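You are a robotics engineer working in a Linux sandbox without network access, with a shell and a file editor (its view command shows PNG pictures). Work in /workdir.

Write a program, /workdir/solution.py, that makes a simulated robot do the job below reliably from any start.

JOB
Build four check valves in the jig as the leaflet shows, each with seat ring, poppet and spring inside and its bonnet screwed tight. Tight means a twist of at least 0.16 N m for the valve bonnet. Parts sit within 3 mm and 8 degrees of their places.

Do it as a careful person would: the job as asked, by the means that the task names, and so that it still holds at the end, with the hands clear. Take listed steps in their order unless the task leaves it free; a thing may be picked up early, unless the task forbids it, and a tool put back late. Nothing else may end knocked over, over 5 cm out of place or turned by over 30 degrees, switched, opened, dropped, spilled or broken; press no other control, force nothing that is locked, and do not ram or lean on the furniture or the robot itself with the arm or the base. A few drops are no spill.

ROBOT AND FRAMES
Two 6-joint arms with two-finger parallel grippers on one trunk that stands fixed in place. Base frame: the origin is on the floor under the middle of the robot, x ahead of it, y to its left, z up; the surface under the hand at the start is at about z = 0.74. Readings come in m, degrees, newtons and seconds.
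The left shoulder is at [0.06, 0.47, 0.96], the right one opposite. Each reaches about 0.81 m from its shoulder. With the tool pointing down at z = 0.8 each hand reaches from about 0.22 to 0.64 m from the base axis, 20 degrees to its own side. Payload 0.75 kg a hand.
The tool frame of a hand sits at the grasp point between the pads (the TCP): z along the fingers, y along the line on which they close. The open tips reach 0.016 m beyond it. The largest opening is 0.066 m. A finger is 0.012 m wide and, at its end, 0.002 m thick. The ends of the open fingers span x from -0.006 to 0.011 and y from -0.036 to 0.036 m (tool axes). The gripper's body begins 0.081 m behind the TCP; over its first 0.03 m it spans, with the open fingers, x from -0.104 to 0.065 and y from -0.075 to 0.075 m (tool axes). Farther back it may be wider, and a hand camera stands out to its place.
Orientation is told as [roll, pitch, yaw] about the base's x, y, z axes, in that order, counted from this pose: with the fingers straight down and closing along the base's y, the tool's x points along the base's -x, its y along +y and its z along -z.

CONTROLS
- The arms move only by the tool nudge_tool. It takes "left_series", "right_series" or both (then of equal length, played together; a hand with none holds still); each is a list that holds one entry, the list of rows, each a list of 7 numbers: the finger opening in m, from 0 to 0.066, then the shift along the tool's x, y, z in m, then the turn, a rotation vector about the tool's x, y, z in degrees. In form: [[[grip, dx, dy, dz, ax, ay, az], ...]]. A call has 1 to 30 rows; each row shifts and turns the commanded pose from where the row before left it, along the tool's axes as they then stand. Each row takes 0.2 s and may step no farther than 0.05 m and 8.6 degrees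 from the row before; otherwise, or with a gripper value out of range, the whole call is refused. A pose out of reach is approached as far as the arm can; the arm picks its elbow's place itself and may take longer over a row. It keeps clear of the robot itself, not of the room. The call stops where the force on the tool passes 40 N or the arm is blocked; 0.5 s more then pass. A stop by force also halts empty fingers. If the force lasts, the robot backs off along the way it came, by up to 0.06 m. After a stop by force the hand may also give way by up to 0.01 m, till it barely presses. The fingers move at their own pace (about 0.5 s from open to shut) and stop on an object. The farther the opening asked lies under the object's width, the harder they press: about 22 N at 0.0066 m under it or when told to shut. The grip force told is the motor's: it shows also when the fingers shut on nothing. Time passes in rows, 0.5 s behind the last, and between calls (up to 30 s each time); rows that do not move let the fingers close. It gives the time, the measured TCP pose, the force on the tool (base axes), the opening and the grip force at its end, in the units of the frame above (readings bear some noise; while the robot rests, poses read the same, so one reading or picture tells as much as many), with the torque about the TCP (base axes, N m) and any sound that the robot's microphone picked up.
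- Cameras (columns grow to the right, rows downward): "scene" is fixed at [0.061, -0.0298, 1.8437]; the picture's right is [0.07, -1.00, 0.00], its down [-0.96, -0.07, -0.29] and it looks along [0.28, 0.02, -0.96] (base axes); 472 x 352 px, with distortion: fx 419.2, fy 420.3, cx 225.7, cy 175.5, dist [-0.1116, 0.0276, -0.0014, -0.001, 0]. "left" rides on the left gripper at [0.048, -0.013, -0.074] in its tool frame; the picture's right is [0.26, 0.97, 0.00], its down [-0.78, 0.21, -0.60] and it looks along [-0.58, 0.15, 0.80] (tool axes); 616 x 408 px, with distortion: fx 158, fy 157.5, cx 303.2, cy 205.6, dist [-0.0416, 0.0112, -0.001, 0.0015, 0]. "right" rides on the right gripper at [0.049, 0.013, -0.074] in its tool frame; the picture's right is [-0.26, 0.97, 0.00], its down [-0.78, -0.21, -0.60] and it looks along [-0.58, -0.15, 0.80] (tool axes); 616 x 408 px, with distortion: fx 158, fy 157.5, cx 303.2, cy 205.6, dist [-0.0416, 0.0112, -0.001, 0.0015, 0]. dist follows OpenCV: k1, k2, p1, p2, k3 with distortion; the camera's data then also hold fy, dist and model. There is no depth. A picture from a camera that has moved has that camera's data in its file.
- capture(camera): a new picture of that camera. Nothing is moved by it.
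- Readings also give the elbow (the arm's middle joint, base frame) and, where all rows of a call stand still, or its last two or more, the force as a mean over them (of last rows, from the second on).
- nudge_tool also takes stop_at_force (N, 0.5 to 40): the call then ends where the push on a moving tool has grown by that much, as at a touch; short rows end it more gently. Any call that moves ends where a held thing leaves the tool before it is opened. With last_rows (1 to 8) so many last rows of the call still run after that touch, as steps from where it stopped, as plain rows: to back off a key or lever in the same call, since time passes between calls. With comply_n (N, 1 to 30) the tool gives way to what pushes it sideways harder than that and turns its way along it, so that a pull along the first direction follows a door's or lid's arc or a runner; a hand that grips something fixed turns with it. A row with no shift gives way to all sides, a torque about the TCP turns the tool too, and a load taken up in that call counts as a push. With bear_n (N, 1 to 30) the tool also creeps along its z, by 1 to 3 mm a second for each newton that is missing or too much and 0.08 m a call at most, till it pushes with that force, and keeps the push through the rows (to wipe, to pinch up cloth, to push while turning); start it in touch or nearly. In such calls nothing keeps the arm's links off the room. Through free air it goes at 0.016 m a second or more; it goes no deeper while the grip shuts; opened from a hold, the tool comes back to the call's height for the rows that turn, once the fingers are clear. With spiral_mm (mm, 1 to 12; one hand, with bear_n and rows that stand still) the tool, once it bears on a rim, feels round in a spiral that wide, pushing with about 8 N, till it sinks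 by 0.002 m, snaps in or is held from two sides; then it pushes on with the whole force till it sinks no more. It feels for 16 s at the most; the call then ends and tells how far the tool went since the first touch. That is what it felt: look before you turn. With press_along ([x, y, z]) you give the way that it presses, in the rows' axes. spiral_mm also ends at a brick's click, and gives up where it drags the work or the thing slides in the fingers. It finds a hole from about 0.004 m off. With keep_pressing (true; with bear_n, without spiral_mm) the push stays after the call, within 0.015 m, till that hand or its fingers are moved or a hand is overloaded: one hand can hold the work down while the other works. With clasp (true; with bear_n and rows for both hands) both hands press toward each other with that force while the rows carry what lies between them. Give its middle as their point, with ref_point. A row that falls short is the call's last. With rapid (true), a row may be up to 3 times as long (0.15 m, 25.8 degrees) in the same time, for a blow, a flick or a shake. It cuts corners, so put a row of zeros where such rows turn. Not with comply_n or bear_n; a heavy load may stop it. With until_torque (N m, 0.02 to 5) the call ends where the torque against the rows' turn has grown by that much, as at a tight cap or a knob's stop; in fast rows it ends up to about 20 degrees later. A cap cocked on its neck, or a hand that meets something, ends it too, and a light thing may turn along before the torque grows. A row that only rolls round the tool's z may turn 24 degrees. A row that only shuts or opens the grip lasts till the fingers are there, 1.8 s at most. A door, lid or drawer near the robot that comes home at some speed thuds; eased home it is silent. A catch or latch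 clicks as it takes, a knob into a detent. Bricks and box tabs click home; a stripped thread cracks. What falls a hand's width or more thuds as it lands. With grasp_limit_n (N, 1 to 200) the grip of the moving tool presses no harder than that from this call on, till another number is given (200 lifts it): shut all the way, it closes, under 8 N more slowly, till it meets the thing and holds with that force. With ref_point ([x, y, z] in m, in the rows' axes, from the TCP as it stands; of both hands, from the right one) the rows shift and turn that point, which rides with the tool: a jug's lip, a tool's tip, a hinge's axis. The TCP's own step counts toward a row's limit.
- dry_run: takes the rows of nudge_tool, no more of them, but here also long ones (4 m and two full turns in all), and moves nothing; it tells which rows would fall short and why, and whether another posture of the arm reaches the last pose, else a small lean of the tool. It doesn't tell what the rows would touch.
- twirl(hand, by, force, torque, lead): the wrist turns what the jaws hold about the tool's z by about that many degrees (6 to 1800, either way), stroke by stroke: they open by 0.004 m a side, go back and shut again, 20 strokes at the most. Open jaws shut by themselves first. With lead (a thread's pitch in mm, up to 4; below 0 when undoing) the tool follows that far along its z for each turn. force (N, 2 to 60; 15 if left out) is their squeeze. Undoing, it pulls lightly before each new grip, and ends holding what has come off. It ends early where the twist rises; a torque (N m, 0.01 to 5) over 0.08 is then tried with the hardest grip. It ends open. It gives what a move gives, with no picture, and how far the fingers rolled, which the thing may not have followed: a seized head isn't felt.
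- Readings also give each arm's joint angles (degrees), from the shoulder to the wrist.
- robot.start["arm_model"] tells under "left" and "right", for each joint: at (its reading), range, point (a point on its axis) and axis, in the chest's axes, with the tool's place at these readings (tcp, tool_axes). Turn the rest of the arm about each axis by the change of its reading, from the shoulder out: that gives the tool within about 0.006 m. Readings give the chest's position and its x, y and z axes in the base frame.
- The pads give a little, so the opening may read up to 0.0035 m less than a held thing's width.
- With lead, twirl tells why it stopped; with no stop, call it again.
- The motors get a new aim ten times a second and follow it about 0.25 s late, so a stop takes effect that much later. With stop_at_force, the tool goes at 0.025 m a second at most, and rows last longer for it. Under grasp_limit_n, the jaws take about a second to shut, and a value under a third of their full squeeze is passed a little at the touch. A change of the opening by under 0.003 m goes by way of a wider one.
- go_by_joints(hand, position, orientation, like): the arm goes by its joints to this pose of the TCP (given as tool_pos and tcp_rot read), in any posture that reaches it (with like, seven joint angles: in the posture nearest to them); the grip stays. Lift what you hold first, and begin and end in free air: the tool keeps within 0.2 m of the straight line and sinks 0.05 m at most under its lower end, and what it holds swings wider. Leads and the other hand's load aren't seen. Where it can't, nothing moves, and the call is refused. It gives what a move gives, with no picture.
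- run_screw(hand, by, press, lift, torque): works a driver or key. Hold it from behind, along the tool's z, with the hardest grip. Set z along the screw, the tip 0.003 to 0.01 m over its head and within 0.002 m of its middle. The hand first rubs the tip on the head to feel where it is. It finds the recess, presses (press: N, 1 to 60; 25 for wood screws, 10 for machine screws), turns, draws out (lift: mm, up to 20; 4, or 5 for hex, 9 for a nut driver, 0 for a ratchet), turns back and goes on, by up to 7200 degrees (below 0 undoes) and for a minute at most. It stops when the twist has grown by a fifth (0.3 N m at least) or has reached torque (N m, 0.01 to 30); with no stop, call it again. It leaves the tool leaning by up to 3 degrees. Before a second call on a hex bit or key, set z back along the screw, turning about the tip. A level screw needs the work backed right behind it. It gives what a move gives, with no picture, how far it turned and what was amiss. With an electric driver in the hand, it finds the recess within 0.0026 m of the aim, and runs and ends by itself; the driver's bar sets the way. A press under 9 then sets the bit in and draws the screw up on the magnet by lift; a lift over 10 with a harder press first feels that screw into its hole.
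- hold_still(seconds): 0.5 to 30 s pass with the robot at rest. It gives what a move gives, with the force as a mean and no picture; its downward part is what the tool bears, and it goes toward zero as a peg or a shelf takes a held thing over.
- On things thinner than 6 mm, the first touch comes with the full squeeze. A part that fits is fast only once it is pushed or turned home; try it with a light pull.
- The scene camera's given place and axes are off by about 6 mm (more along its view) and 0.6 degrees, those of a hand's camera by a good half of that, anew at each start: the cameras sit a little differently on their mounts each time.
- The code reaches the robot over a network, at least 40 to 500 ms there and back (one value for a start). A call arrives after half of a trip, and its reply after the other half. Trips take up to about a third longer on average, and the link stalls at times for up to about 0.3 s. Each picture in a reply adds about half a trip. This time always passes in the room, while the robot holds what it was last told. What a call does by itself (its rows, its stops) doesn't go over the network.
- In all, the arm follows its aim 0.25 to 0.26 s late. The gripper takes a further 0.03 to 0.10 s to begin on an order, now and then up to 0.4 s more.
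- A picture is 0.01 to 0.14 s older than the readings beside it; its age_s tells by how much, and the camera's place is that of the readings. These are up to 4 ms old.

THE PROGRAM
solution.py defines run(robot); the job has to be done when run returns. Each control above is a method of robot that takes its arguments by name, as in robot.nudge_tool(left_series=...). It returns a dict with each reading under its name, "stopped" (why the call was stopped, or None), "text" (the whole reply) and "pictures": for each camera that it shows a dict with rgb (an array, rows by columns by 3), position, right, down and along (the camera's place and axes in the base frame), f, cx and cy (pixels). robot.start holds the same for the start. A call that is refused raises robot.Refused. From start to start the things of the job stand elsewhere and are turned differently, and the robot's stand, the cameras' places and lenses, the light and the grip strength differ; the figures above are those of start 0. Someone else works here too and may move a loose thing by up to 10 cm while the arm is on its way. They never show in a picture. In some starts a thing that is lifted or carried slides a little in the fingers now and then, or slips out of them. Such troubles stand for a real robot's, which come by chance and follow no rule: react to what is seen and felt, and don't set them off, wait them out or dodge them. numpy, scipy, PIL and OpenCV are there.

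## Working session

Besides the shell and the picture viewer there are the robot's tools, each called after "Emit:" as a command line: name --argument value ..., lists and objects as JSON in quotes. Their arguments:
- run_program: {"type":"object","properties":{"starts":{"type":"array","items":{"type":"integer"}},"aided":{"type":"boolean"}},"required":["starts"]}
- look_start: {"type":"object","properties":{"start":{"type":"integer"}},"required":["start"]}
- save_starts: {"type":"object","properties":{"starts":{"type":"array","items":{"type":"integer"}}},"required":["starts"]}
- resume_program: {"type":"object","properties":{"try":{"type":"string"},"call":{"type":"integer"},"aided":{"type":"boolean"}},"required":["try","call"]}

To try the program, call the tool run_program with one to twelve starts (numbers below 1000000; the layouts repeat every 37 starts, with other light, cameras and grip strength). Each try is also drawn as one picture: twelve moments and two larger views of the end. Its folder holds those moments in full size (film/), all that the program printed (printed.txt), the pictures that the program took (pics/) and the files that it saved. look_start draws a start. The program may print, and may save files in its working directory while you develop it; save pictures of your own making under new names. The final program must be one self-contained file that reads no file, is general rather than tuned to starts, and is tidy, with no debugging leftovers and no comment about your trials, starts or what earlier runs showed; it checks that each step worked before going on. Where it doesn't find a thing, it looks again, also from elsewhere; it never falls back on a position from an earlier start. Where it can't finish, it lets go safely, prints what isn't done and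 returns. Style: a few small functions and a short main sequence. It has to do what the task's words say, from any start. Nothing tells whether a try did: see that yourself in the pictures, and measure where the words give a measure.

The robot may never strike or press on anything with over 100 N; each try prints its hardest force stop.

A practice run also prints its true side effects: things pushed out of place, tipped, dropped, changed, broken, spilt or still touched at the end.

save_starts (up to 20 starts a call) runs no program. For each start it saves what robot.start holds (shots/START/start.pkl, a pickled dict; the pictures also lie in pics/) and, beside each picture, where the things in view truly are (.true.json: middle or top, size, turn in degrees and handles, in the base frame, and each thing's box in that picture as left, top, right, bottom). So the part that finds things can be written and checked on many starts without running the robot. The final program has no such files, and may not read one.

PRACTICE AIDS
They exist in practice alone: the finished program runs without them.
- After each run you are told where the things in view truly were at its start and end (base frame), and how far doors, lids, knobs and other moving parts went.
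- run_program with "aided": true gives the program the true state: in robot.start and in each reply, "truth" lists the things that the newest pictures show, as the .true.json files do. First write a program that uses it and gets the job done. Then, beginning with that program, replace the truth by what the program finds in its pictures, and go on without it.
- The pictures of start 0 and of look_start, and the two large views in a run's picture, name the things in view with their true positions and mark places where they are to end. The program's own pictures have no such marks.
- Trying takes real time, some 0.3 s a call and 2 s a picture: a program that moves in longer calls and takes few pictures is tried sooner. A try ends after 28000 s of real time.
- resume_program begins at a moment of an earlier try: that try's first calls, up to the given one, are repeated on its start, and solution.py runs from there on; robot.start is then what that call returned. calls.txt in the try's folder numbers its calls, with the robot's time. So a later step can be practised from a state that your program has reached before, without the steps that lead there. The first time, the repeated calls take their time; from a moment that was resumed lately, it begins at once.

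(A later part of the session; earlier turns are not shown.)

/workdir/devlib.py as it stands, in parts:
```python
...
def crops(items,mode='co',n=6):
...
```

Emit:
run_program --starts '[13,14,15,16,17,18,19,20,21,22,23,24]' --aided true

```text
start 13: the program ran to its end; ended at 2853 s after 1357 calls; force stops 0; side effects: none; picture: runs/027_start13/film.png
truly, at the start (base frame, m): valve body middle [0.379, 0.19, 0.764], turned -88.0 degrees; valve body middle [0.33, -0.005, 0.76], turned -90.0 degrees; valve body middle [0.544, 0.386, 0.76], turned 87.0 degrees; valve body middle [0.484, 0.387, 0.76], turned 76.0 degrees; seat ring middle [0.57, -0.235, 0.744], turned 71.0 degrees; seat ring middle [0.285, -0.059, 0.744], turned -139.0 degrees; seat ring middle [0.358, -0.411, 0.744], turned 179.0 degrees; seat ring middle [0.547, 0.07, 0.744], turned -27.0 degrees; poppet middle [0.408, -0.033, 0.753], turned -158.0 degrees; poppet middle [0.355, -0.088, 0.753], turned 175.0 degrees; poppet middle [0.497, -0.216, 0.757], turned 127.0 degrees; poppet middle [0.438, -0.191, 0.757], turned 159.0 degrees; valve spring middle [0.306, -0.118, 0.75], turned 91.0 degrees; valve spring middle [0.694, -0.246, 0.75], turned -136.0 degrees; valve spring middle [0.473, -0.391, 0.75], turned 77.0 degrees; valve spring middle [0.428, -0.246, 0.754], turned -148.0 degrees
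truly, at the end (base frame, m): valve body middle [0.474, -0.106, 0.772], turned -154.0 degrees; valve body middle [0.474, -0.042, 0.772], turned -94.0 degrees; valve body middle [0.474, 0.086, 0.772], turned 86.0 degrees; valve body middle [0.474, 0.022, 0.772], turned 26.0 degrees; poppet middle [0.473, -0.105, 0.787], turned 151.0 degrees; valve spring middle [0.473, -0.105, 0.79], turned -144.0 degrees; valve bonnet middle [0.474, -0.106, 0.803], turned 78.0 degrees; valve bonnet middle [0.474, 0.086, 0.803], turned -78.0 degrees; valve bonnet middle [0.474, -0.042, 0.803], turned 17.0 degrees; valve bonnet middle [0.474, 0.022, 0.803], turned 167.0 degrees; blue kit tray middle [0.422, -0.265, 0.746], turned -90.0 degrees; short divider strip middle [0.368, -0.525, 0.771], turned -90.0 degrees; blue air hose middle [0.432, 0.446, 0.744]; short divider strip middle [0.406, -0.525, 0.771], turned -90.0 degrees; black kit tray middle [0.424, 0.245, 0.746], turned -90.0 degrees; short divider strip middle [0.444, -0.525, 0.771], turned -90.0 degrees
511 trying again: the poppet is no longer where it was

start 14: the program ran to its end; ended at 1738 s after 931 calls; force stops 0; side effects: none; picture: runs/027_start14/film.png
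truly, at the start (base frame, m): valve body middle [0.404, 0.045, 0.76], turned 55.0 degrees; valve body middle [0.293, 0.003, 0.76], turned -152.0 degrees; valve body middle [0.315, 0.423, 0.76], turned 88.0 degrees; valve body middle [0.288, 0.079, 0.76], turned -19.0 degrees; seat ring middle [0.303, -0.143, 0.748], turned 9.0 degrees; seat ring middle [0.311, -0.07, 0.744], turned 105.0 degrees; seat ring middle [0.303, -0.224, 0.748], turned 128.0 degrees; seat ring middle [0.546, 0.132, 0.744], turned 81.0 degrees; poppet middle [0.355, -0.066, 0.753], turned 130.0 degrees; poppet middle [0.339, 0.09, 0.753], turned -14.0 degrees; poppet middle [0.384, -0.284, 0.757], turned -78.0 degrees; poppet middle [0.546, 0.036, 0.753], turned -63.0 degrees; valve spring middle [0.493, -0.352, 0.75], turned 172.0 degrees; valve spring middle [0.599, -0.374, 0.75], turned 128.0 degrees; valve spring middle [0.43, -0.139, 0.754], turned -1.0 degrees; valve spring middle [0.39, -0.36, 0.75], turned -30.0 degrees
truly, at the end (base frame, m): valve body middle [0.474, 0.071, 0.772], turned 30.0 degrees; valve body middle [0.474, -0.055, 0.772], turned -150.0 degrees; valve body middle [0.473, 0.136, 0.772], turned 90.0 degrees; valve body middle [0.474, 0.007, 0.772], turned -30.0 degrees; seat ring middle [0.283, -0.201, 0.756], turned -110.0 degrees; poppet middle [0.339, 0.09, 0.753], turned -14.0 degrees; poppet middle [0.303, -0.258, 0.748], turned 7.0 degrees; poppet middle [0.344, 0.031, 0.753], turned -83.0 degrees; valve spring middle [0.377, -0.217, 0.754], turned 163.0 degrees; valve spring middle [0.39, -0.36, 0.75], turned -30.0 degrees; valve bonnet middle [0.34, 0.284, 0.767], turned -80.0 degrees; valve bonnet middle [0.533, 0.361, 0.767], turned 73.0 degrees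; valve bonnet middle [0.627, 0.302, 0.763], turned 141.0 degrees; valve bonnet middle [0.291, 0.155, 0.763], turned 116.0 degrees; short divider strip middle [0.368, -0.475, 0.771], turned -90.0 degrees; short divider strip middle [0.406, -0.475, 0.771], turned -90.0 degrees
365 trying again: the fingers do not get down round the seat ring
393 trying again: the fingers do not get down round the seat ring
410 trying again: the seat ring has slipped out
925 stopped: no seat ring is to be found within reach
925 not done: valve 1 from the right lacks poppet, spring, bonnet, tightening; valve 2 from the right lacks poppet, spring, bonnet, tightening; valve 3 from the right lacks poppet, spring, bonnet, tightening; valve 4 from the right lacks seat ring, poppet, spring, bonnet, tightening

start 15: the program ran to its end; ended at 1437 s after 784 calls; force stops 0; side effects: none; picture: runs/027_start15/film.png
truly, at the start (base frame, m): valve body middle [0.384, 0.073, 0.76], turned 48.0 degrees; valve body middle [0.491, 0.3, 0.764], turned 112.0 degrees; valve body middle [0.766, 0.3, 0.76], turned -21.0 degrees; valve body middle [0.416, 0.202, 0.764], turned 121.0 degrees; seat ring middle [0.401, -0.132, 0.744], turned -86.0 degrees; seat ring middle [0.461, -0.023, 0.744], turned -24.0 degrees; seat ring middle [0.374, -0.41, 0.744], turned 104.0 degrees; seat ring middle [0.54, -0.213, 0.748], turned -121.0 degrees; poppet middle [0.446, -0.396, 0.753], turned 60.0 degrees; poppet middle [0.734, -0.333, 0.753], turned 163.0 degrees; poppet middle [0.447, -0.152, 0.753], turned -83.0 degrees; poppet middle [0.749, -0.373, 0.753], turned 89.0 degrees; valve spring middle [0.633, -0.278, 0.754], turned 98.0 degrees; valve spring middle [0.574,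 -0.403, 0.75], turned 163.0 degrees; valve spring middle [0.434, -0.062, 0.75], turned -165.0 degrees; valve bonnet middle [0.468, 0.114, 0.763], turned -119.0 degrees
truly, at the end (base frame, m): valve body middle [0.574, 0.023, 0.772], turned 31.0 degrees; valve body middle [0.575, -0.042, 0.772], turned 90.0 degrees; valve body middle [0.766, 0.3, 0.76], turned -21.0 degrees; valve body middle [0.574, 0.087, 0.772], turned 90.0 degrees; seat ring middle [0.401, -0.132, 0.744], turned -86.0 degrees; seat ring middle [0.461, -0.023, 0.744], turned -24.0 degrees; seat ring middle [0.374, -0.41, 0.744], turned 104.0 degrees; seat ring middle [0.54, -0.213, 0.748], turned -121.0 degrees; poppet middle [0.446, -0.396, 0.753], turned 60.0 degrees; poppet middle [0.734, -0.333, 0.753], turned 163.0 degrees; poppet middle [0.447, -0.152, 0.753], turned -83.0 degrees; poppet middle [0.749, -0.373, 0.753], turned 89.0 degrees; valve spring middle [0.633, -0.278, 0.754], turned 98.0 degrees; valve spring middle [0.574, -0.403, 0.75], turned 163.0 degrees; valve spring middle [0.434, -0.062, 0.75], turned -165.0 degrees; valve bonnet middle [0.468, 0.114, 0.763], turned -119.0 degrees
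183 trying again: there is no longer room to grip the body from this side
217 trying again: there is no longer room to grip the body from this side
250 trying again: the body is no longer where it was
263 trying again: the body is no longer where it was
778 stopped: no body is to be found within reach
778 not done: valve 1 from the right lacks body, seat ring, poppet, spring, bonnet, tightening; valve 2 from the right lacks seat ring, poppet, spring, bonnet, tightening; valve 3 from the right lacks seat ring, poppet, spring, bonnet, tightening; valve 4 from the right lacks seat ring, poppet, spring, bonnet, tightening

start 16: the program ran to its end; ended at 1563 s after 835 calls; force stops 1, the hardest at 40 N; side effects: none; picture: runs/027_start16/film.png
truly, at the start (base frame, m): valve body middle [0.552, 0.009, 0.76], turned -34.0 degrees; valve body middle [0.402, -0.091, 0.76], turned -53.0 degrees; valve body middle [0.455, 0.19, 0.764], turned -20.0 degrees; valve body middle [0.321, 0.165, 0.764], turned -63.0 degrees; seat ring middle [0.342, -0.456, 0.744], turned -63.0 degrees; seat ring middle [0.441, -0.391, 0.748], turned 178.0 degrees; seat ring middle [0.375, 0.028, 0.744], turned -36.0 degrees; seat ring middle [0.296, -0.078, 0.744], turned 172.0 degrees; poppet middle [0.438, -0.277, 0.757], turned 3.0 degrees; poppet middle [0.289, -0.453, 0.753], turned -174.0 degrees; poppet middle [0.324, -0.017, 0.753], turned -122.0 degrees; poppet middle [0.657, -0.337, 0.753], turned 146.0 degrees; valve spring middle [0.291, -0.13, 0.75], turned -111.0 degrees; valve spring middle [0.528, -0.267, 0.754], turned 160.0 degrees; valve spring middle [0.476, -0.446, 0.75], turned -94.0 degrees; valve spring middle [0.274, -0.35, 0.75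], turned -77.0 degrees
truly, at the end (base frame, m): valve body middle [0.473, -0.028, 0.772], turned -90.0 degrees; valve body middle [0.474, -0.092, 0.772], turned -33.0 degrees; valve body middle [0.474, 0.036, 0.772], turned -30.0 degrees; valve body middle [0.475, -0.156, 0.772], turned -90.0 degrees; poppet middle [0.471, -0.256, 0.757], turned 18.0 degrees; poppet middle [0.289, -0.453, 0.753], turned -174.0 degrees; poppet middle [0.324, -0.017, 0.753], turned -122.0 degrees; valve spring middle [0.291, -0.13, 0.75], turned -111.0 degrees; valve spring middle [0.476, -0.446, 0.75], turned -94.0 degrees; valve spring middle [0.274, -0.35, 0.75], turned -77.0 degrees; valve bonnet middle [0.288, 0.312, 0.763], turned -72.0 degrees; valve bonnet middle [0.616, 0.237, 0.763], turned 124.0 degrees; valve bonnet middle [0.56, 0.31, 0.763], turned -179.0 degrees; valve bonnet middle [0.411, 0.317, 0.763], turned -35.0 degrees; blue hose plug middle [0.341, 0.368, 0.748], turned 90.0 degrees; blue hose plug middle [0.341, 0.422, 0.748], turned 90.0 degrees
307 trying again: stopped in row 16 (right hand): the force on the tool passed its limit at 40 N (the readings are from after the stop); the commanded pose is now the measured one
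312 trying again: the seat ring has slipped out
829 stopped: no seat ring is to be found within reach
829 not done: valve 1 from the right lacks seat ring, poppet, spring, bonnet, tightening; valve 2 from the right lacks poppet, spring, bonnet, tightening; valve 3 from the right lacks poppet, spring, bonnet, tightening; valve 4 from the right lacks poppet, spring, bonnet, tightening

start 17: the program ran to its end; ended at 2026 s after 1208 calls; force stops 0; side effects: none; picture: runs/027_start17/film.png
truly, at the start (base frame, m): valve body middle [0.594, 0.171, 0.76], turned -69.0 degrees; valve body middle [0.39, 0.014, 0.76], turned 81.0 degrees; valve body middle [0.375, 0.148, 0.76], turned -83.0 degrees; valve body middle [0.413, 0.421, 0.76], turned -136.0 degrees; seat ring middle [0.325, -0.151, 0.744], turned 41.0 degrees; seat ring middle [0.457, 0.089, 0.744], turned 111.0 degrees; seat ring middle [0.435, -0.075, 0.744], turned -168.0 degrees; seat ring middle [0.6, 0.1, 0.744], turned -109.0 degrees; poppet middle [0.442, 0.145, 0.753], turned 92.0 degrees; poppet middle [0.379, -0.049, 0.753], turned -110.0 degrees; poppet middle [0.326, -0.082, 0.753], turned -2.0 degrees; poppet middle [0.701, -0.304, 0.753], turned 107.0 degrees; valve spring middle [0.53, -0.253, 0.754], turned 166.0 degrees; valve spring middle [0.666, -0.346, 0.75], turned 144.0 degrees; valve spring middle [0.387, -0.089, 0.75], turned -77.0 degrees; valve spring middle [0.43, -0.333, 0.75], turned 44.0 degrees
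truly, at the end (base frame, m): valve body middle [0.524, 0.008, 0.772], turned -92.0 degrees; valve body middle [0.524, -0.056, 0.772], turned 90.0 degrees; valve body middle [0.523, 0.072, 0.772], turned -90.0 degrees; valve body middle [0.523, 0.136, 0.772], turned -150.0 degrees; poppet middle [0.523, 0.072, 0.787], turned -81.0 degrees; poppet middle [0.523, -0.057, 0.787], turned -7.0 degrees; valve spring middle [0.523, -0.057, 0.79], turned 173.0 degrees; valve spring middle [0.523, 0.072, 0.79], turned -58.0 degrees; valve spring middle [0.524, 0.136, 0.79], turned 48.0 degrees; valve bonnet middle [0.481, 0.424, 0.763], turned 137.0 degrees; valve bonnet middle [0.529, 0.006, 0.809], turned -71.0 degrees; valve bonnet middle [0.318, 0.363, 0.763], turned -98.0 degrees; valve bonnet middle [0.665, 0.279, 0.763], turned 99.0 degrees; short divider strip middle [0.418, -0.475, 0.771], turned -90.0 degrees; blue hose plug middle [0.391, 0.468, 0.748], turned 90.0 degrees; short divider strip middle [0.456, -0.475, 0.771], turned -90.0 degrees
379 trying again: the fingers do not get down round the seat ring
424 trying again: the fingers do not get down round the seat ring
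469 trying again: the fingers do not get down round the seat ring
514 trying again: the fingers do not get down round the seat ring
559 trying again: the fingers do not get down round the seat ring
715 trying again: the poppet does not go in
1170 trying again: the bonnet is not seen on its valve
1173 trying again: the bonnet is not seen on its valve
1176 trying again: the bonnet is not seen on its valve
1179 trying again: the bonnet is not seen on its valve
1182 trying again: the bonnet is not seen on its valve
1185 trying again: the bonnet is not seen on its valve
1188 trying again: the bonnet is not seen on its valve
1191 trying again: the bonnet is not seen on its valve
1194 trying again: the bonnet is not seen on its valve
1197 trying again: the bonnet is not seen on its valve
1200 trying again: the bonnet is not seen on its valve
1203 trying again: the bonnet is not seen on its valve
1203 stopped: the bonnet is not seen on its valve
1203 not done: valve 1 from the right lacks bonnet, tightening; valve 2 from the right lacks tightening; valve 3 from the right lacks bonnet, tightening; valve 4 from the right lacks bonnet, tightening

start 18: the program ran to its end; ended at 1718 s after 875 calls; force stops 0; side effects: cv bonnet is still touched; picture: runs/027_start18/film.png
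truly, at the start (base frame, m): valve body middle [0.354, -0.116, 0.76], turned 112.0 degrees; valve body middle [0.291, -0.155, 0.76], turned -70.0 degrees; valve body middle [0.296, -0.004, 0.76], turned 142.0 degrees; valve body middle [0.274, 0.277, 0.76], turned -138.0 degrees; seat ring middle [0.256, -0.327, 0.744], turned -79.0 degrees; seat ring middle [0.472, -0.327, 0.748], turned -95.0 degrees; seat ring middle [0.648, -0.46, 0.744], turned -65.0 degrees; seat ring middle [0.543, -0.377, 0.748], turned -133.0 degrees; poppet middle [0.322, -0.207, 0.753], turned -49.0 degrees; poppet middle [0.425, -0.43, 0.757], turned -90.0 degrees; poppet middle [0.564, -0.121, 0.753], turned -58.0 degrees; poppet middle [0.559, -0.221, 0.753], turned -150.0 degrees; valve spring middle [0.487, -0.423, 0.754], turned -155.0 degrees; valve spring middle [0.37, -0.202, 0.75], turned -107.0 degrees; valve spring middle [0.428, -0.523, 0.75], turned 37.0 degrees; valve spring middle [0.6, -0.353, 0.75], turned 120.0 degrees
truly, at the end (base frame, m): valve body middle [0.474, -0.019, 0.776], turned 90.0 degrees; valve body middle [0.474, -0.077, 0.772], turned -90.0 degrees; valve body middle [0.474, -0.142, 0.772], turned 150.0 degrees; valve body middle [0.473, -0.206, 0.772], turned -150.0 degrees; poppet middle [0.474, -0.142, 0.787], turned -158.0 degrees; valve spring middle [0.474, -0.142, 0.79], turned -130.0 degrees; valve spring middle [0.473, -0.026, 0.793], turned -111.0 degrees; valve spring middle [0.473, -0.206, 0.79], turned 132.0 degrees; valve spring middle [0.473, -0.077, 0.79], turned 142.0 degrees; valve bonnet middle [0.393, 0.272, 0.763], turned 9.0 degrees; valve bonnet middle [0.411, 0.183, 0.827], turned 46.0 degrees; valve bonnet middle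 [0.377, -0.028, 0.763], turned -126.0 degrees; valve bonnet middle [0.595, 0.29, 0.763], turned -84.0 degrees; black kit tray middle [0.424, 0.145, 0.746], turned -90.0 degrees; blue hose plug middle [0.341, 0.318, 0.748], turned 90.0 degrees; blue air hose middle [0.432, 0.346, 0.744]
145 trying again: the body is no longer where it was
413 trying again: the fingers do not get down round the seat ring
458 trying again: the fingers do not get down round the seat ring
476 trying again: the seat ring is no longer where it was
521 trying again: the fingers do not get down round the seat ring
566 trying again: the fingers do not get down round the seat ring
686 trying again: the poppet is no longer where it was
783 trying again: the spring is no longer where it was
866 trying again: the bonnet is not seen in the fingers
873 trying again: the way is out of the left arm's reach
874 trying again: the way is out of the left arm's reach
875 trying again: the way is out of the left arm's reach
875 trying again: the way is out of the left arm's reach
875 trying again: the way is out of the left arm's reach
875 trying again: the way is out of the left arm's reach
875 trying again: the way is out of the left arm's reach
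875 trying again: the way is out of the left arm's reach
875 trying again: the way is out of the left arm's reach
875 trying again: the way is out of the left arm's reach
875 trying again: the way is out of the left arm's reach
875 stopped: the way is out of the left arm's reach
875 not done: valve 1 from the right lacks bonnet, tightening; valve 2 from the right lacks bonnet, tightening; valve 3 from the right lacks bonnet, tightening; valve 4 from the right lacks bonnet, tightening
875 trying again: the way is out of the left arm's reach
875 trying again: the way is out of the left arm's reach
875 trying again: the way is out of the left arm's reach
875 trying again: the way is out of the left arm's reach
875 trying again: the way is out of the left arm's reach
875 trying again: the way is out of the left arm's reach
875 trying again: the way is out of the left arm's reach
875 trying again: the way is out of the left arm's reach
875 trying again: the way is out of the left arm's reach
875 trying again: the way is out of the left arm's reach
875 trying again: the way is out of the left arm's reach
875 trying again: the way is out of the left arm's reach
875 the hands could not be parked: the way is out of the left arm's reach

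start 19: the program ran to its end; ended at 2011 s after 1102 calls; force stops 0; side effects: none; picture: runs/027_start19/film.png
truly, at the start (base frame, m): valve body middle [0.484, 0.169, 0.764], turned -35.0 degrees; valve body middle [0.346, 0.008, 0.76], turned 139.0 degrees; valve body middle [0.497, 0.274, 0.764], turned -100.0 degrees; valve body middle [0.426, -0.023, 0.76], turned -45.0 degrees; seat ring middle [0.51, -0.308, 0.748], turned 176.0 degrees; seat ring middle [0.311, -0.137, 0.744], turned 61.0 degrees; seat ring middle [0.402, -0.471, 0.744], turned -69.0 degrees; seat ring middle [0.324, -0.282, 0.744], turned 63.0 degrees; poppet middle [0.35, -0.06, 0.753], turned -92.0 degrees; poppet middle [0.365, -0.162, 0.753], turned 131.0 degrees; poppet middle [0.432, -0.343, 0.757], turned 63.0 degrees; poppet middle [0.451, 0.029, 0.753], turned -98.0 degrees; valve spring middle [0.596, -0.176, 0.75], turned 96.0 degrees; valve spring middle [0.396, -0.391, 0.754], turned 49.0 degrees; valve spring middle [0.405, -0.115, 0.75], turned 88.0 degrees; valve spring middle [0.504, -0.45, 0.75], turned 162.0 degrees
truly, at the end (base frame, m): valve body middle [0.524, 0.036, 0.772], turned -32.0 degrees; valve body middle [0.524, -0.092, 0.772], turned 150.0 degrees; valve body middle [0.524, -0.155, 0.772], turned -150.0 degrees; valve body middle [0.524, -0.028, 0.772], turned -94.0 degrees; poppet middle [0.524, -0.092, 0.787], turned -94.0 degrees; poppet middle [0.525, -0.155, 0.787], turned 71.0 degrees; valve spring middle [0.432, 0.078, 0.747], turned 38.0 degrees; valve spring middle [0.524, -0.155, 0.79], turned 62.0 degrees; valve spring middle [0.523, -0.092, 0.79], turned -149.0 degrees; valve bonnet middle [0.528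, -0.09, 0.81], turned -40.0 degrees; valve bonnet middle [0.571, 0.262, 0.767], turned -96.0 degrees; valve bonnet middle [0.524, 0.036, 0.803], turned 168.0 degrees; valve bonnet middle [0.524, -0.028, 0.803], turned -44.0 degrees; blue hose plug middle [0.391, 0.368, 0.748], turned 90.0 degrees; blue hose plug middle [0.391, 0.422, 0.748], turned 90.0 degrees; yellow hose plug middle [0.379, 0.473, 0.748], turned 90.0 degrees
1063 trying again: the bonnet is not seen on its valve
1066 trying again: the bonnet is not seen on its valve
1069 trying again: the bonnet is not seen on its valve
1072 trying again: the bonnet is not seen on its valve
1075 trying again: the bonnet is not seen on its valve
1078 trying again: the bonnet is not seen on its valve
1081 trying again: the bonnet is not seen on its valve
1084 trying again: the bonnet is not seen on its valve
1087 trying again: the bonnet is not seen on its valve
1090 trying again: the bonnet is not seen on its valve
1093 trying again: the bonnet is not seen on its valve
1096 trying again: the bonnet is not seen on its valve
1096 stopped: the bonnet is not seen on its valve
1096 not done: valve 1 from the right lacks bonnet, tightening; valve 2 from the right lacks tightening

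start 20: the program ran to its end; ended at 1616 s after 920 calls; force stops 0; side effects: none; picture: runs/027_start20/film.png
truly, at the start (base frame, m): valve body middle [0.356, 0.063, 0.76], turned 133.0 degrees; valve body middle [0.646, 0.337, 0.76], turned -42.0 degrees; valve body middle [0.444, 0.27, 0.764], turned -166.0 degrees; valve body middle [0.368, 0.424, 0.76], turned -59.0 degrees; seat ring middle [0.552, 0.047, 0.744], turned -156.0 degrees; seat ring middle [0.265, -0.254, 0.744], turned -113.0 degrees; seat ring middle [0.412, 0.054, 0.744], turned 97.0 degrees; seat ring middle [0.277, -0.297, 0.744], turned 95.0 degrees; poppet middle [0.35, -0.073, 0.753], turned -154.0 degrees; poppet middle [0.54, -0.158, 0.757], turned 122.0 degrees; poppet middle [0.351, -0.36, 0.753], turned 159.0 degrees; poppet middle [0.535, -0.265, 0.757], turned -75.0 degrees; valve spring middle [0.41, -0.148, 0.754], turned 96.0 degrees; valve spring middle [0.307, -0.091, 0.75], turned -15.0 degrees; valve spring middle [0.449, -0.355, 0.75], turned 26.0 degrees; valve spring middle [0.518, -0.105, 0.75], turned -39.0 degrees
truly, at the end (base frame, m): valve body middle [0.473, 0.008, 0.772], turned 150.0 degrees; valve body middle [0.474, -0.056, 0.772], turned -87.0 degrees; valve body middle [0.473, 0.072, 0.772], turned 150.0 degrees; valve body middle [0.474, 0.137, 0.772], turned -90.0 degrees; poppet middle [0.35, -0.073, 0.753], turned -154.0 degrees; poppet middle [0.351, -0.36, 0.753], turned 159.0 degrees; valve spring middle [0.41, -0.148, 0.754], turned 96.0 degrees; valve spring middle [0.307, -0.091, 0.75], turned -15.0 degrees; valve spring middle [0.449, -0.355, 0.75], turned 26.0 degrees; valve bonnet middle [0.359, 0.17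, 0.763], turned -138.0 degrees; valve bonnet middle [0.287, 0.081, 0.763], turned -31.0 degrees; valve bonnet middle [0.526, 0.243, 0.767], turned -130.0 degrees; valve bonnet middle [0.426, 0.416, 0.763], turned -179.0 degrees; short divider strip middle [0.368, -0.475, 0.771], turned -90.0 degrees; short divider strip middle [0.406, -0.475, 0.771], turned -90.0 degrees; blue hose plug middle [0.341, 0.468, 0.748], turned 90.0 degrees
398 trying again: stopped in row 3 (left hand): the held thing left the tool; the commanded pose is now the measured one
914 stopped: no seat ring is to be found within reach
914 not done: valve 1 from the right lacks poppet, spring, bonnet, tightening; valve 2 from the right lacks poppet, spring, bonnet, tightening; valve 3 from the right lacks poppet, spring, bonnet, tightening; valve 4 from the right lacks seat ring, poppet, spring, bonnet, tightening

start 21: the program ran to its end; ended at 2142 s after 1056 calls; force stops 0; side effects: none; picture: runs/027_start21/film.png
truly, at the start (base frame, m): valve body middle [0.601, 0.144, 0.76], turned 176.0 degrees; valve body middle [0.384, 0.337, 0.764], turned 53.0 degrees; valve body middle [0.398, 0.095, 0.76], turned -41.0 degrees; valve body middle [0.538, 0.269, 0.764], turned -10.0 degrees; seat ring middle [0.649, -0.341, 0.744], turned -170.0 degrees; seat ring middle [0.422, -0.02, 0.744], turned -42.0 degrees; seat ring middle [0.656, -0.246, 0.744], turned -114.0 degrees; seat ring middle [0.34, 0.08, 0.744], turned 150.0 degrees; poppet middle [0.413, -0.07, 0.753], turned -25.0 degrees; poppet middle [0.448, 0.034, 0.753], turned -31.0 degrees; poppet middle [0.431, -0.177, 0.757], turned -50.0 degrees; poppet middle [0.612, -0.048, 0.753], turned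 15.0 degrees; valve spring middle [0.586, -0.138, 0.754], turned 161.0 degrees; valve spring middle [0.439, -0.37, 0.75], turned 149.0 degrees; valve spring middle [0.36, -0.235, 0.754], turned 167.0 degrees; valve spring middle [0.328, -0.112, 0.75], turned -41.0 degrees
truly, at the end (base frame, m): valve body middle [0.627, 0.141, 0.756], turned 100.0 degrees; valve body middle [0.524, 0.072, 0.772], turned 30.0 degrees; valve body middle [0.525, 0.008, 0.772], turned -30.0 degrees; valve body middle [0.524, -0.056, 0.772], turned -89.0 degrees; seat ring middle [0.649, -0.341, 0.744], turned -170.0 degrees; seat ring middle [0.422, -0.02, 0.744], turned -42.0 degrees; seat ring middle [0.656, -0.246, 0.744], turned -114.0 degrees; seat ring middle [0.34, 0.08, 0.744], turned 150.0 degrees; poppet middle [0.413, -0.07, 0.753], turned -25.0 degrees; poppet middle [0.448, 0.034, 0.753], turned -31.0 degrees; poppet middle [0.431, -0.177, 0.757], turned -50.0 degrees; poppet middle [0.362, 0.149, 0.753], turned 20.0 degrees; valve spring middle [0.586, -0.138, 0.754], turned 161.0 degrees; valve spring middle [0.439, -0.37, 0.75], turned 149.0 degrees; valve spring middle [0.36, -0.235, 0.754], turned 167.0 degrees; valve spring middle [0.328, -0.112, 0.75], turned -41.0 degrees
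126 trying again: stopped in row 16 (left hand): the held thing left the tool; the commanded pose is now the measured one
228 trying again: the bonnet is no longer where it was
328 trying again: the bonnet is no longer where it was
452 trying again: the body is no longer where it was
1050 stopped: no body is to be found within reach
1050 not done: valve 1 from the right lacks seat ring, poppet, spring, bonnet, tightening; valve 2 from the right lacks seat ring, poppet, spring, bonnet, tightening; valve 3 from the right lacks seat ring, poppet, spring, bonnet, tightening; valve 4 from the right lacks body, seat ring, poppet, spring, bonnet, tightening

start 22: the program ran to its end; ended at 1369 s after 826 calls; force stops 0; side effects: none; picture: runs/027_start22/film.png
truly, at the start (base frame, m): valve body middle [0.53, 0.226, 0.764], turned 105.0 degrees; valve body middle [0.335, 0.41, 0.76], turned -139.0 degrees; valve body middle [0.605, -0.034, 0.76], turned -173.0 degrees; valve body middle [0.412, 0.09, 0.76], turned -140.0 degrees; seat ring middle [0.398, 0.034, 0.744], turned -45.0 degrees; seat ring middle [0.316, -0.201, 0.744], turned -18.0 degrees; seat ring middle [0.39, -0.1, 0.744], turned 169.0 degrees; seat ring middle [0.435, -0.028, 0.744], turned -71.0 degrees; poppet middle [0.695, -0.227, 0.753], turned -122.0 degrees; poppet middle [0.375, -0.362, 0.753], turned 8.0 degrees; poppet middle [0.583, -0.28, 0.757], turned -67.0 degrees; poppet middle [0.453, -0.274, 0.757], turned 89.0 degrees; valve spring middle [0.539, -0.29, 0.754], turned 79.0 degrees; valve spring middle [0.675, -0.296, 0.75], turned -87.0 degrees; valve spring middle [0.456, -0.341, 0.75], turned 99.0 degrees; valve spring middle [0.306, -0.274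, 0.75], turned -165.0 degrees
truly, at the end (base frame, m): valve body middle [0.524, 0.135, 0.772], turned 90.0 degrees; valve body middle [0.524, 0.071, 0.772], turned -150.0 degrees; valve body middle [0.524, 0.007, 0.772], turned -150.0 degrees; valve body middle [0.524, -0.057, 0.772], turned -150.0 degrees; poppet middle [0.523, -0.057, 0.787], turned 9.0 degrees; poppet middle [0.523, 0.071, 0.787], turned 142.0 degrees; valve spring middle [0.522, 0.136, 0.79], turned 116.0 degrees; valve spring middle [0.524, 0.072, 0.79], turned 161.0 degrees; valve spring middle [0.524, -0.056, 0.79], turned -149.0 degrees; valve bonnet middle [0.383, 0.253, 0.767], turned 73.0 degrees; valve bonnet middle [0.527, 0.003, 0.809], turned 172.0 degrees; valve bonnet middle [0.412, 0.418, 0.763], turned 83.0 degrees; valve bonnet middle [0.407, 0.316, 0.767], turned -129.0 degrees; short divider strip middle [0.418, -0.475, 0.771], turned -90.0 degrees; short divider strip middle [0.456, -0.475, 0.771], turned -90.0 degrees; black kit tray middle [0.47, 0.291, 0.746], turned -91.0 degrees
61 trying again: the body is no longer where it was
788 trying again: the bonnet is not seen on its valve
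791 trying again: the bonnet is not seen on its valve
794 trying again: the bonnet is not seen on its valve
797 trying again: the bonnet is not seen on its valve
800 trying again: the bonnet is not seen on its valve
803 trying again: the bonnet is not seen on its valve
806 trying again: the bonnet is not seen on its valve
809 trying again: the bonnet is not seen on its valve
812 trying again: the bonnet is not seen on its valve
815 trying again: the bonnet is not seen on its valve
818 trying again: the bonnet is not seen on its valve
821 trying again: the bonnet is not seen on its valve
821 stopped: the bonnet is not seen on its valve
821 not done: valve 1 from the right lacks bonnet, tightening; valve 2 from the right lacks tightening; valve 3 from the right lacks bonnet, tightening; valve 4 from the right lacks bonnet, tightening

start 23: the program ran to its end; ended at 1662 s after 896 calls; force stops 0; side effects: none; picture: runs/027_start23/film.png
truly, at the start (base frame, m): valve body middle [0.419, -0.021, 0.76], turned -38.0 degrees; valve body middle [0.498, 0.205, 0.764], turned 81.0 degrees; valve body middle [0.597, 0.139, 0.764], turned -44.0 degrees; valve body middle [0.493, 0.072, 0.76], turned -132.0 degrees; seat ring middle [0.494, -0.009, 0.744], turned -12.0 degrees; seat ring middle [0.403, -0.359, 0.748], turned -80.0 degrees; seat ring middle [0.763, -0.319, 0.744], turned -24.0 degrees; seat ring middle [0.712, -0.316, 0.744], turned -32.0 degrees; poppet middle [0.444, -0.098, 0.753], turned -134.0 degrees; poppet middle [0.404, -0.195, 0.753], turned -178.0 degrees; poppet middle [0.36, -0.197, 0.753], turned 156.0 degrees; poppet middle [0.394, -0.149, 0.753], turned 111.0 degrees; valve spring middle [0.359, -0.295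, 0.75], turned -56.0 degrees; valve spring middle [0.353, -0.344, 0.75], turned -82.0 degrees; valve spring middle [0.653, -0.185, 0.75], turned -11.0 degrees; valve spring middle [0.418, -0.266, 0.754], turned -172.0 degrees
truly, at the end (base frame, m): valve body middle [0.575, -0.092, 0.772], turned 30.0 degrees; valve body middle [0.574, -0.156, 0.772], turned -30.0 degrees; valve body middle [0.574, 0.036, 0.772], turned -150.0 degrees; valve spring middle [0.576, -0.091, 0.79], turned -27.0 degrees; valve spring middle [0.573, -0.156, 0.79], turned -73.0 degrees; valve bonnet middle [0.412, 0.191, 0.767], turned 100.0 degrees; valve bonnet middle [0.655, 0.077, 0.763], turned 161.0 degrees; valve bonnet middle [0.436, 0.31, 0.763], turned -115.0 degrees; valve bonnet middle [0.578, -0.025, 0.81], turned 134.0 degrees; blue hose plug middle [0.441, 0.368, 0.748], turned 90.0 degrees; blue hose plug middle [0.441, 0.422, 0.748], turned 90.0 degrees; yellow hose plug middle [0.429, 0.473, 0.748], turned 90.0 degrees; yellow hose plug middle [0.429, 0.527, 0.748], turned 90.0 degrees; blue kit tray middle [0.522, -0.315, 0.746], turned -90.0 degrees; blue air hose middle [0.532, 0.396, 0.744]; short divider strip middle [0.468, -0.575, 0.771], turned -90.0 degrees
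181 trying again: stopped in row 10 (right hand): the held thing left the tool; the commanded pose is now the measured one
378 trying again: there is no longer room to grip the seat ring from this side
856 trying again: the bonnet is not seen on its valve
859 trying again: the bonnet is not seen on its valve
862 trying again: the bonnet is not seen on its valve
865 trying again: the bonnet is not seen on its valve
868 trying again: the bonnet is not seen on its valve
871 trying again: the bonnet is not seen on its valve
874 trying again: the bonnet is not seen on its valve
877 trying again: the bonnet is not seen on its valve
880 trying again: the bonnet is not seen on its valve
883 trying again: the bonnet is not seen on its valve
886 trying again: the bonnet is not seen on its valve
889 trying again: the bonnet is not seen on its valve
889 stopped: the bonnet is not seen on its valve
889 not done: valve 1 from the right lacks bonnet, tightening; valve 2 from the right lacks bonnet, tightening; valve 3 from the right lacks tightening; valve 4 from the right lacks bonnet, tightening

start 24: the program ran to its end; ended at 4187 s after 2279 calls; force stops 0; side effects: none; picture: runs/027_start24/film.png
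truly, at the start (base frame, m): valve body middle [0.354, 0.421, 0.76], turned 71.0 degrees; valve body middle [0.424, 0.1, 0.76], turned 81.0 degrees; valve body middle [0.558, 0.286, 0.764], turned -13.0 degrees; valve body middle [0.378, 0.008, 0.76], turned -154.0 degrees; seat ring middle [0.666, -0.361, 0.744], turned -5.0 degrees; seat ring middle [0.48, -0.14, 0.748], turned 54.0 degrees; seat ring middle [0.431, 0.167, 0.744], turned 145.0 degrees; seat ring middle [0.597, 0.078, 0.744], turned 135.0 degrees; poppet middle [0.309, -0.301, 0.753], turned -85.0 degrees; poppet middle [0.603, -0.042, 0.753], turned -118.0 degrees; poppet middle [0.435, 0.033, 0.753], turned -98.0 degrees; poppet middle [0.505, -0.193, 0.757], turned -78.0 degrees; valve spring middle [0.406, -0.082, 0.75], turned 134.0 degrees; valve spring middle [0.483, -0.28, 0.754], turned -153.0 degrees; valve spring middle [0.45, -0.374, 0.75], turned 36.0 degrees; valve spring middle [0.356, -0.359, 0.75], turned -100.0 degrees
truly, at the end (base frame, m): valve body middle [0.524, 0.136, 0.772], turned 86.0 degrees; valve body middle [0.524, 0.072, 0.772], turned 86.0 degrees; valve body middle [0.524, 0.008, 0.772], turned -34.0 degrees; valve body middle [0.524, -0.056, 0.772], turned -154.0 degrees; poppet middle [0.495, -0.102, 0.754], turned 14.0 degrees; valve spring middle [0.513, -0.113, 0.747], turned 19.0 degrees; valve bonnet middle [0.524, 0.072, 0.803], turned -19.0 degrees; valve bonnet middle [0.524, 0.136, 0.803], turned 101.0 degrees; valve bonnet middle [0.524, 0.008, 0.803], turned -14.0 degrees; valve bonnet middle [0.524, -0.056, 0.803], turned 16.0 degrees; short divider strip middle [0.418, -0.475, 0.771], turned -90.0 degrees; blue hose plug middle [0.391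, 0.468, 0.748], turned 90.0 degrees; short divider strip middle [0.456, -0.475, 0.771], turned -90.0 degrees; black kit tray middle [0.474, 0.295, 0.746], turned -90.0 degrees; short divider strip middle [0.494, -0.475, 0.771], turned -90.0 degrees; blue hose plug middle [0.391, 0.522, 0.748], turned 90.0 degrees
539 trying again: the poppet does not go in
824 trying again: the spring does not go in
952 trying again: the spring does not go in
1081 trying again: the spring does not go in
1223 trying again: the spring does not go in
1751 trying again: the bonnet does not go in
1940 trying again: the bonnet is not yet tight
```

```bash
cd /workdir; for s in 13 14 15 16 17 18 19 20 21 22 23 24; do tail -1 runs/027_start$s/log.txt; done; grep -n "" runs/027_start22/log.txt | sed -n '/STEP fit bonnet/,$p' | head -50 | cut -c1-200
```

```text
1357 END real 3429 s
931 END real 2027 s
784 END real 1582 s
835 END real 1743 s
1208 END real 2269 s
875 END real 2043 s
1102 END real 2356 s
920 END real 1920 s
1056 END real 2109 s
826 END real 1696 s
896 END real 1952 s
2279 END real 5803 s
346:651 STEP fit bonnet 1 t=1066
347:651  pick bonnet left (25, np.int64(-10)) [693.5 323.7 742. ] yaw 20.0 tilt 0.0
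348:654    loose [692.5 325.8 737.8] yaw 33.8 tilt 0.0 0.76 
349:656    loose [692.4 326.2 737.4] yaw 33.8 tilt 0.0 0.70 
350:658    loose [692.1 326.  737.5] yaw 34.0 tilt 0.0 0.70 
351:660    load [ 0.1 -0.1 -0.8] change [-0.7  0.2 -0.2] [-0.3 -0.5 -0.2] 0.66 w 33.8 
352:660    gripped 33.8 32.7 [686.6 326.  734.5]
353:660  insert 1 -40
354:664    load [ 0.1 -0.1 -0.4] change [ 0.3 -0.1 -0.3] [ 0.1 -0.4  0.2] 0.74 w 33.8 
355:664    target [-0.3 -0.7] 0.62 jig 0.91 off [0.7 0.1 1. ] AT [ 0.3 -0.9 55.4]
356:666    load [ 0.  -0.1 -0.3] change [ 0.1 -0.  -0. ] [ 0.  -0.1 -0. ] 0.72 w 33.8 
357:666    target [-0.3 -0.7] 0.66 jig 0.86 off [0.7 0.  0.9] AT [ 0.1 -1.7 45.5]
358:670    lower from [-0.1  0.1 42.4]
359:675      wiggle [527.    7.9 800.5] [ 9.4 -7.5  7.1]
360:676      wiggled (0.004,) [527.4   7.7 799.1] [ 4.9 -3.5  7.1]
361:679    lowered to [-0.8 -2.7 34.3] [ 3.3 -0.8  7.3]
362:680    load [ 0.  -0.1 -0.6] change [-2.8  1.6  0.6] [ 6.9 11.7  0.1] 0.69 w 33.8 
363:680    target [ 0.4 -0.6] 0.66 jig 0.85 off [0.7 0.2 0.9] AT [ 1.4  0.5 34.8]
364:684    placed bonnet 1 False 0.32
365:687    placed bonnet 1 False 0.30
366:782 survey [('bon', 409, 318), ('bon', 383, 256), ('bon', 411, 417)] [0, 0, 0, 0, 3]
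367:782    CONFIRM bonnet 1 [ 0.  0. 33.] yaw -0.0 tilt 0.0 0.30 
368:782 STEP screw 1 t=1290
369:782  strokes 1 left [30, np.int64(-50)]
370:788    placed bonnet 1 False 0.25
371:788 PRINT trying again: the bonnet is not seen on its valve
372:788  strokes 1 left [30, np.int64(-50)]
373:791    placed bonnet 1 False 0.24
374:791 PRINT trying again: the bonnet is not seen on its valve
375:791  strokes 1 left [30, np.int64(-50)]
376:794    placed bonnet 1 False 0.27
377:794 PRINT trying again: the bonnet is not seen on its valve
378:794  strokes 1 left [30, np.int64(-50)]
379:797    placed bonnet 1 False 0.25
380:797 PRINT trying again: the bonnet is not seen on its valve
381:797  strokes 1 left [30, np.int64(-50)]
382:800    placed bonnet 1 False 0.23
383:800 PRINT trying again: the bonnet is not seen on its valve
384:800  strokes 1 left [30, np.int64(-50)]
385:803    placed bonnet 1 False 0.26
386:803 PRINT trying again: the bonnet is not seen on its valve
387:803  strokes 1 left [30, np.int64(-50)]
388:806    placed bonnet 1 False 0.23
389:806 PRINT trying again: the bonnet is not seen on its valve
390:806  strokes 1 left [30, np.int64(-50)]
391:809    placed bonnet 1 False 0.27
392:809 PRINT trying again: the bonnet is not seen on its valve
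393:809  strokes 1 left [30, np.int64(-50)]
394:812    placed bonnet 1 False 0.29
395:812 PRINT trying again: the bonnet is not seen on its valve
```

```bash
cd /workdir && for s in 13 17 19 22 23 24; do echo "== $s"; awk '/STEP fit bonnet/{f=1} /STEP screw/{f=0} f' runs/027_start$s/log.txt | grep -v "loose\|gripped\|survey" | cut -c1-130 | grep "pick\|lower\|wiggle \|placed\|CONFIRM\|PRINT\|set_down" | head -40; done
```

```text
== 13
653  pick bonnet left (15, np.int64(-10)) [388.9  80.  740. ] yaw 139.4 tilt 0.0
672    lower from [-0.6 -0.2 41.9]
676    lowered to [-0.3 -0.5 32.9] [ 2.8 -3.1  5. ]
681    placed bonnet 2 [-0.6  0.3 32.5] yaw 20.3 tilt 0.0 0.71
681    CONFIRM bonnet 2 [-0.6  0.3 32.5] yaw 20.3 tilt 0.0 0.71 
821  pick bonnet right (15, np.int64(50)) [337.5  86.3 742. ] yaw 20.0 tilt 0.0
843    lower from [ 0.1  0.3 42.1]
849    lowered to [ 0.1 -0.6 33.5] [0.4 1.4 8.1]
854    placed bonnet 1 [ 0.4  0.3 33.3] yaw 50.2 tilt 0.0 0.76
854    CONFIRM bonnet 1 [ 0.4  0.3 33.3] yaw 50.2 tilt 0.0 0.76 
992  pick bonnet left (10, np.int64(-30)) [348.9 271.  742. ] yaw 0.0 tilt 0.0
1013    lower from [ 0.   0.1 43.5]
1021    lowered to [-0.3 -0.8 33.4] [ 1.  -2.7 10.7]
1026    placed bonnet 3 [-0.4  0.1 33.1] yaw 15.5 tilt 0.0 0.75
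1026    CONFIRM bonnet 3 [-0.4  0.1 33.1] yaw 15.5 tilt 0.0 0.75 
1166  pick bonnet left (10, np.int64(-40)) [339.7 368.6 742. ] yaw 50.0 tilt 0.0
1176  set_down [356.9 -16.  740. ] (np.int64(-50),)
1183    lower from [ 1.  -1.1 13.7]
1193    lowered to [ 0.7 -1.8 -0.2] [ 2.6 -6.   8.4]
1196  pick bonnet right (10, np.int64(70)) [356.9 -16.  740. ] yaw 40.1 tilt 0.0
1218    lower from [-0.  -0.5 43.5]
1222    lowered to [ 0.  -0.3 33.1] [-14.9 -12.4   4.5]
1227    placed bonnet 0 [ 0.3  0.1 33.7] yaw 50.2 tilt 0.0 0.76
1227    CONFIRM bonnet 0 [ 0.3  0.1 33.7] yaw 50.2 tilt 0.0 0.76 
== 17
1036  pick bonnet left (25, np.int64(0)) [580.3 403.3 742. ] yaw 30.0 tilt 0.0
1054    lower from [-0.  -0.4 42.3]
1057      wiggle [524.7   4.7 804.4] [-4.5  6.5  6.7]
1061    lowered to [-0.7 -1.7 34.4] [ 11.6 -11.7   9.8]
1066    placed bonnet 1 False 0.37
1069    placed bonnet 1 False 0.32
1164    CONFIRM bonnet 1 [ 0.  0. 33.] yaw -0.0 tilt 0.0 0.32 
== 19
652  pick bonnet right (20, np.int64(50)) [319.2  75.5 742. ] yaw 20.0 tilt 0.0
670    lower from [-0.  -0.1 41.7]
676    lowered to [ 0.4 -0.3 33.5] [-8.  -7.8  2.5]
681    placed bonnet 2 [-0.1  0.1 33. ] yaw -9.1 tilt 0.0 0.74
681    CONFIRM bonnet 2 [-0.1  0.1 33. ] yaw -9.1 tilt 0.0 0.74 T[-167.   292.7] z[-8. 38.] tilt 0 yaw 16.0
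817  pick bonnet left (20, np.int64(-40)) [393.6  67.5 742. ] yaw 50.0 tilt 0.0
836    lower from [-0.3  0.  43.4]
843    lowered to [-0.9 -0.2 33.3] [-2.5  1.5  4.8]
848    placed bonnet 3 [ 0.4  0.1 32.4] yaw 19.9 tilt 0.0 0.72
848    CONFIRM bonnet 3 [ 0.4  0.1 32.4] yaw 19.9 tilt 0.0 0.72 T[-166.9  228.7] z[-8. 38.] tilt 0 yaw 16.0
987  pick bonnet left (10, np.int64(-20)) [359.5 260.2 742. ] yaw 10.0 tilt 0.0
999  set_down [409. -32. 740.] (np.int64(-50),)
1005    lower from [-0.5  0.4 13.7]
1016    lowered to [ 1.4 -1.4  0.4] [-7.4 11.2  5.9]
1019  pick bonnet right (10, np.int64(70)) [409. -32. 740.] yaw 100.6 tilt 0.0
1042    lower from [-0.5 -0.  42.9]
1048      wiggle [525.5 -92.7 805.1] [0.  0.5 7.4]
1052    lowered to [ 1.7 -1.2 34.7] [-1.1 -2.1  7. ]
1057    placed bonnet 1 False 0.34
1060    placed bonnet 1 [-0.1  0.1 32.9] yaw -8.2 tilt 0.0 0.43
1060    CONFIRM bonnet 1 [-0.1  0.1 32.9] yaw -8.2 tilt 0.0 0.43 T[3.  3.7] z[30. 86.] tilt 13 yaw -40.0
== 22
651  pick bonnet left (25, np.int64(-10)) [693.5 323.7 742. ] yaw 20.0 tilt 0.0
670    lower from [-0.1  0.1 42.4]
675      wiggle [527.    7.9 800.5] [ 9.4 -7.5  7.1]
679    lowered to [-0.8 -2.7 34.3] [ 3.3 -0.8  7.3]
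684    placed bonnet 1 False 0.32
687    placed bonnet 1 False 0.30
782    CONFIRM bonnet 1 [ 0.  0. 33.] yaw -0.0 tilt 0.0 0.30 
== 23
718  pick bonnet right (30, np.int64(70)) [377.5   7.6 742. ] yaw 40.0 tilt 0.0
737    lower from [-0.2 -0.2 42.7]
742      wiggle [577.4 -24.5 801.2] [0.2 1.7 8.2]
745      wiggle [578.4 -23.5 799.9] [-0.3  0.1  6.7]
747      wiggle [578.7 -23.4 799.8] [1.7 0.6 5.9]
748    lowered to [ 2.5 -2.5 34.8] [19.4 15.2  8.1]
753    placed bonnet 2 False 0.31
756    placed bonnet 2 False 0.27
853    CONFIRM bonnet 2 [ 0. -0. 33.] yaw -0.0 tilt 0.0 0.27 
== 24
1451  pick bonnet left (25, np.int64(-40)) [349.4  90.3 742. ] yaw 50.0 tilt 0.0
1475    lower from [-0.3 -0.4 43.7]
1477    lowered to [ 1.5  0.2 32.8] [-16.3  17.8   2.2]
1482    placed bonnet 1 [ 0.1  0.9 32.1] yaw 19.2 tilt 0.0 0.74
1482    CONFIRM bonnet 1 [ 0.1  0.9 32.1] yaw 19.2 tilt 0.0 0.74 T[-224.9  303.4] z[-12.  34.] tilt 0 yaw -45.0
1616  pick bonnet left (40, np.int64(-70)) [413.  243.4 742. ] yaw 20.0 tilt 0.0
1641    lower from [-3.8  3.4 45.4]
1643      wiggle [525.4 -59.  810.6] [-14.7  15.3   9.7]
1645      wiggle [526.9 -59.9 809.9] [ 4.1 -1.1 10.1]
1648      wiggle [527.7 -57.8 808.4] [ 9.  -4.4 11.8]
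1650      wiggle [527.5 -58.1 808.2] [ 3.1  0.8 11.5]
1653      wiggle [527.1 -58.9 807.5] [ 17.5 -12.1  10.6]
1655      wiggle [526.4 -58.6 807.4] [-13.6  15.2   8.9]
1656    lowered to [-4.8  1.2 41.4] [-1.5  4.5  9.1]
1669    lower from [ 2.6 -2.1 41.4]
1673      wiggle [530.2 -54.5 806.6] [-6.4  7.1 11.1]
1676      wiggle [529.5 -56.3 805.8] [-7.5  5.   8.8]
1679      wiggle [528.9 -57.9 804.8] [-2.8 -0.9 10.1]
1681      wiggle [528.7 -57.7 804.7] [-0.7  0.1  9.4]
1682    lowered to [-3.5 -1.  38.3] [-12.3   8.4   9.3]
1690    lower from [ 0.1  0.4 41.4]
1694      wiggle [527.9 -56.2 805.2] [-8.8  4.9  8.1]
1697      wiggle [529.2 -57.3 804.7] [ 10.4 -12.6   8.9]
1699      wiggle [528.8 -57.2 804.7] [ 4.5 -6.8  7.9]
1700    lowered to [-3.9 -0.7 38.3] [ 1.  -2.7  8.9]
1713    lower from [ 0.7 -0.5 42.7]
1716      wiggle [528.6 -55.5 805.4] [-5.4  5.6  9.4]
1719      wiggle [528.8 -56.9 804.7] [ 4.8 -4.7  6.8]
1721      wiggle [528.4 -57.4 804.6] [ 1.8 -1.4  6.3]
1722    lowered to [-3.5  0.2 38.5] [-0.2 -3.   6.3]
1726    lower from [-0.4 -0.4 42.4]
1729      wiggle [527.5 -55.6 805.2] [-11.    7.3   7.4]
1732      wiggle [528.9 -57.4 804.5] [ 4.6 -8.   5.1]
1734      wiggle [528.7 -56.3 804.7] [-12.9   8.9   7.1]
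1735    lowered to [-3.  -1.6 39.5] [-0.2 -1.6  5.4]
1741    lower from [-0.  -0.4 42.5]
1744      wiggle [527.5 -55.2 805.4] [ 2.1 -4.2  5.5]
1747      wiggle [527.4 -56.1 804.4] [-2.5  0.   7.5]
1749      wiggle [527.4 -56.2 804.3] [-12.2   8.1   7.2]
1750    lowered to [-3.6 -0.6 39.4] [-2.3 -0.6  6.5]
```

```bash
cd /workdir && python - <<'P'
from devlib import *
crops([('27:22',[664,666,680,684,687,788])],'o',6); a=cv2.imread('v/a.png')
crops([('27:22',[664,666,680,684,687,788])],'',6); b=cv2.imread('v/a.png')
cv2.imwrite('v/a.png',np.vstack([a,b]))
P
```

```text
(no output)
```

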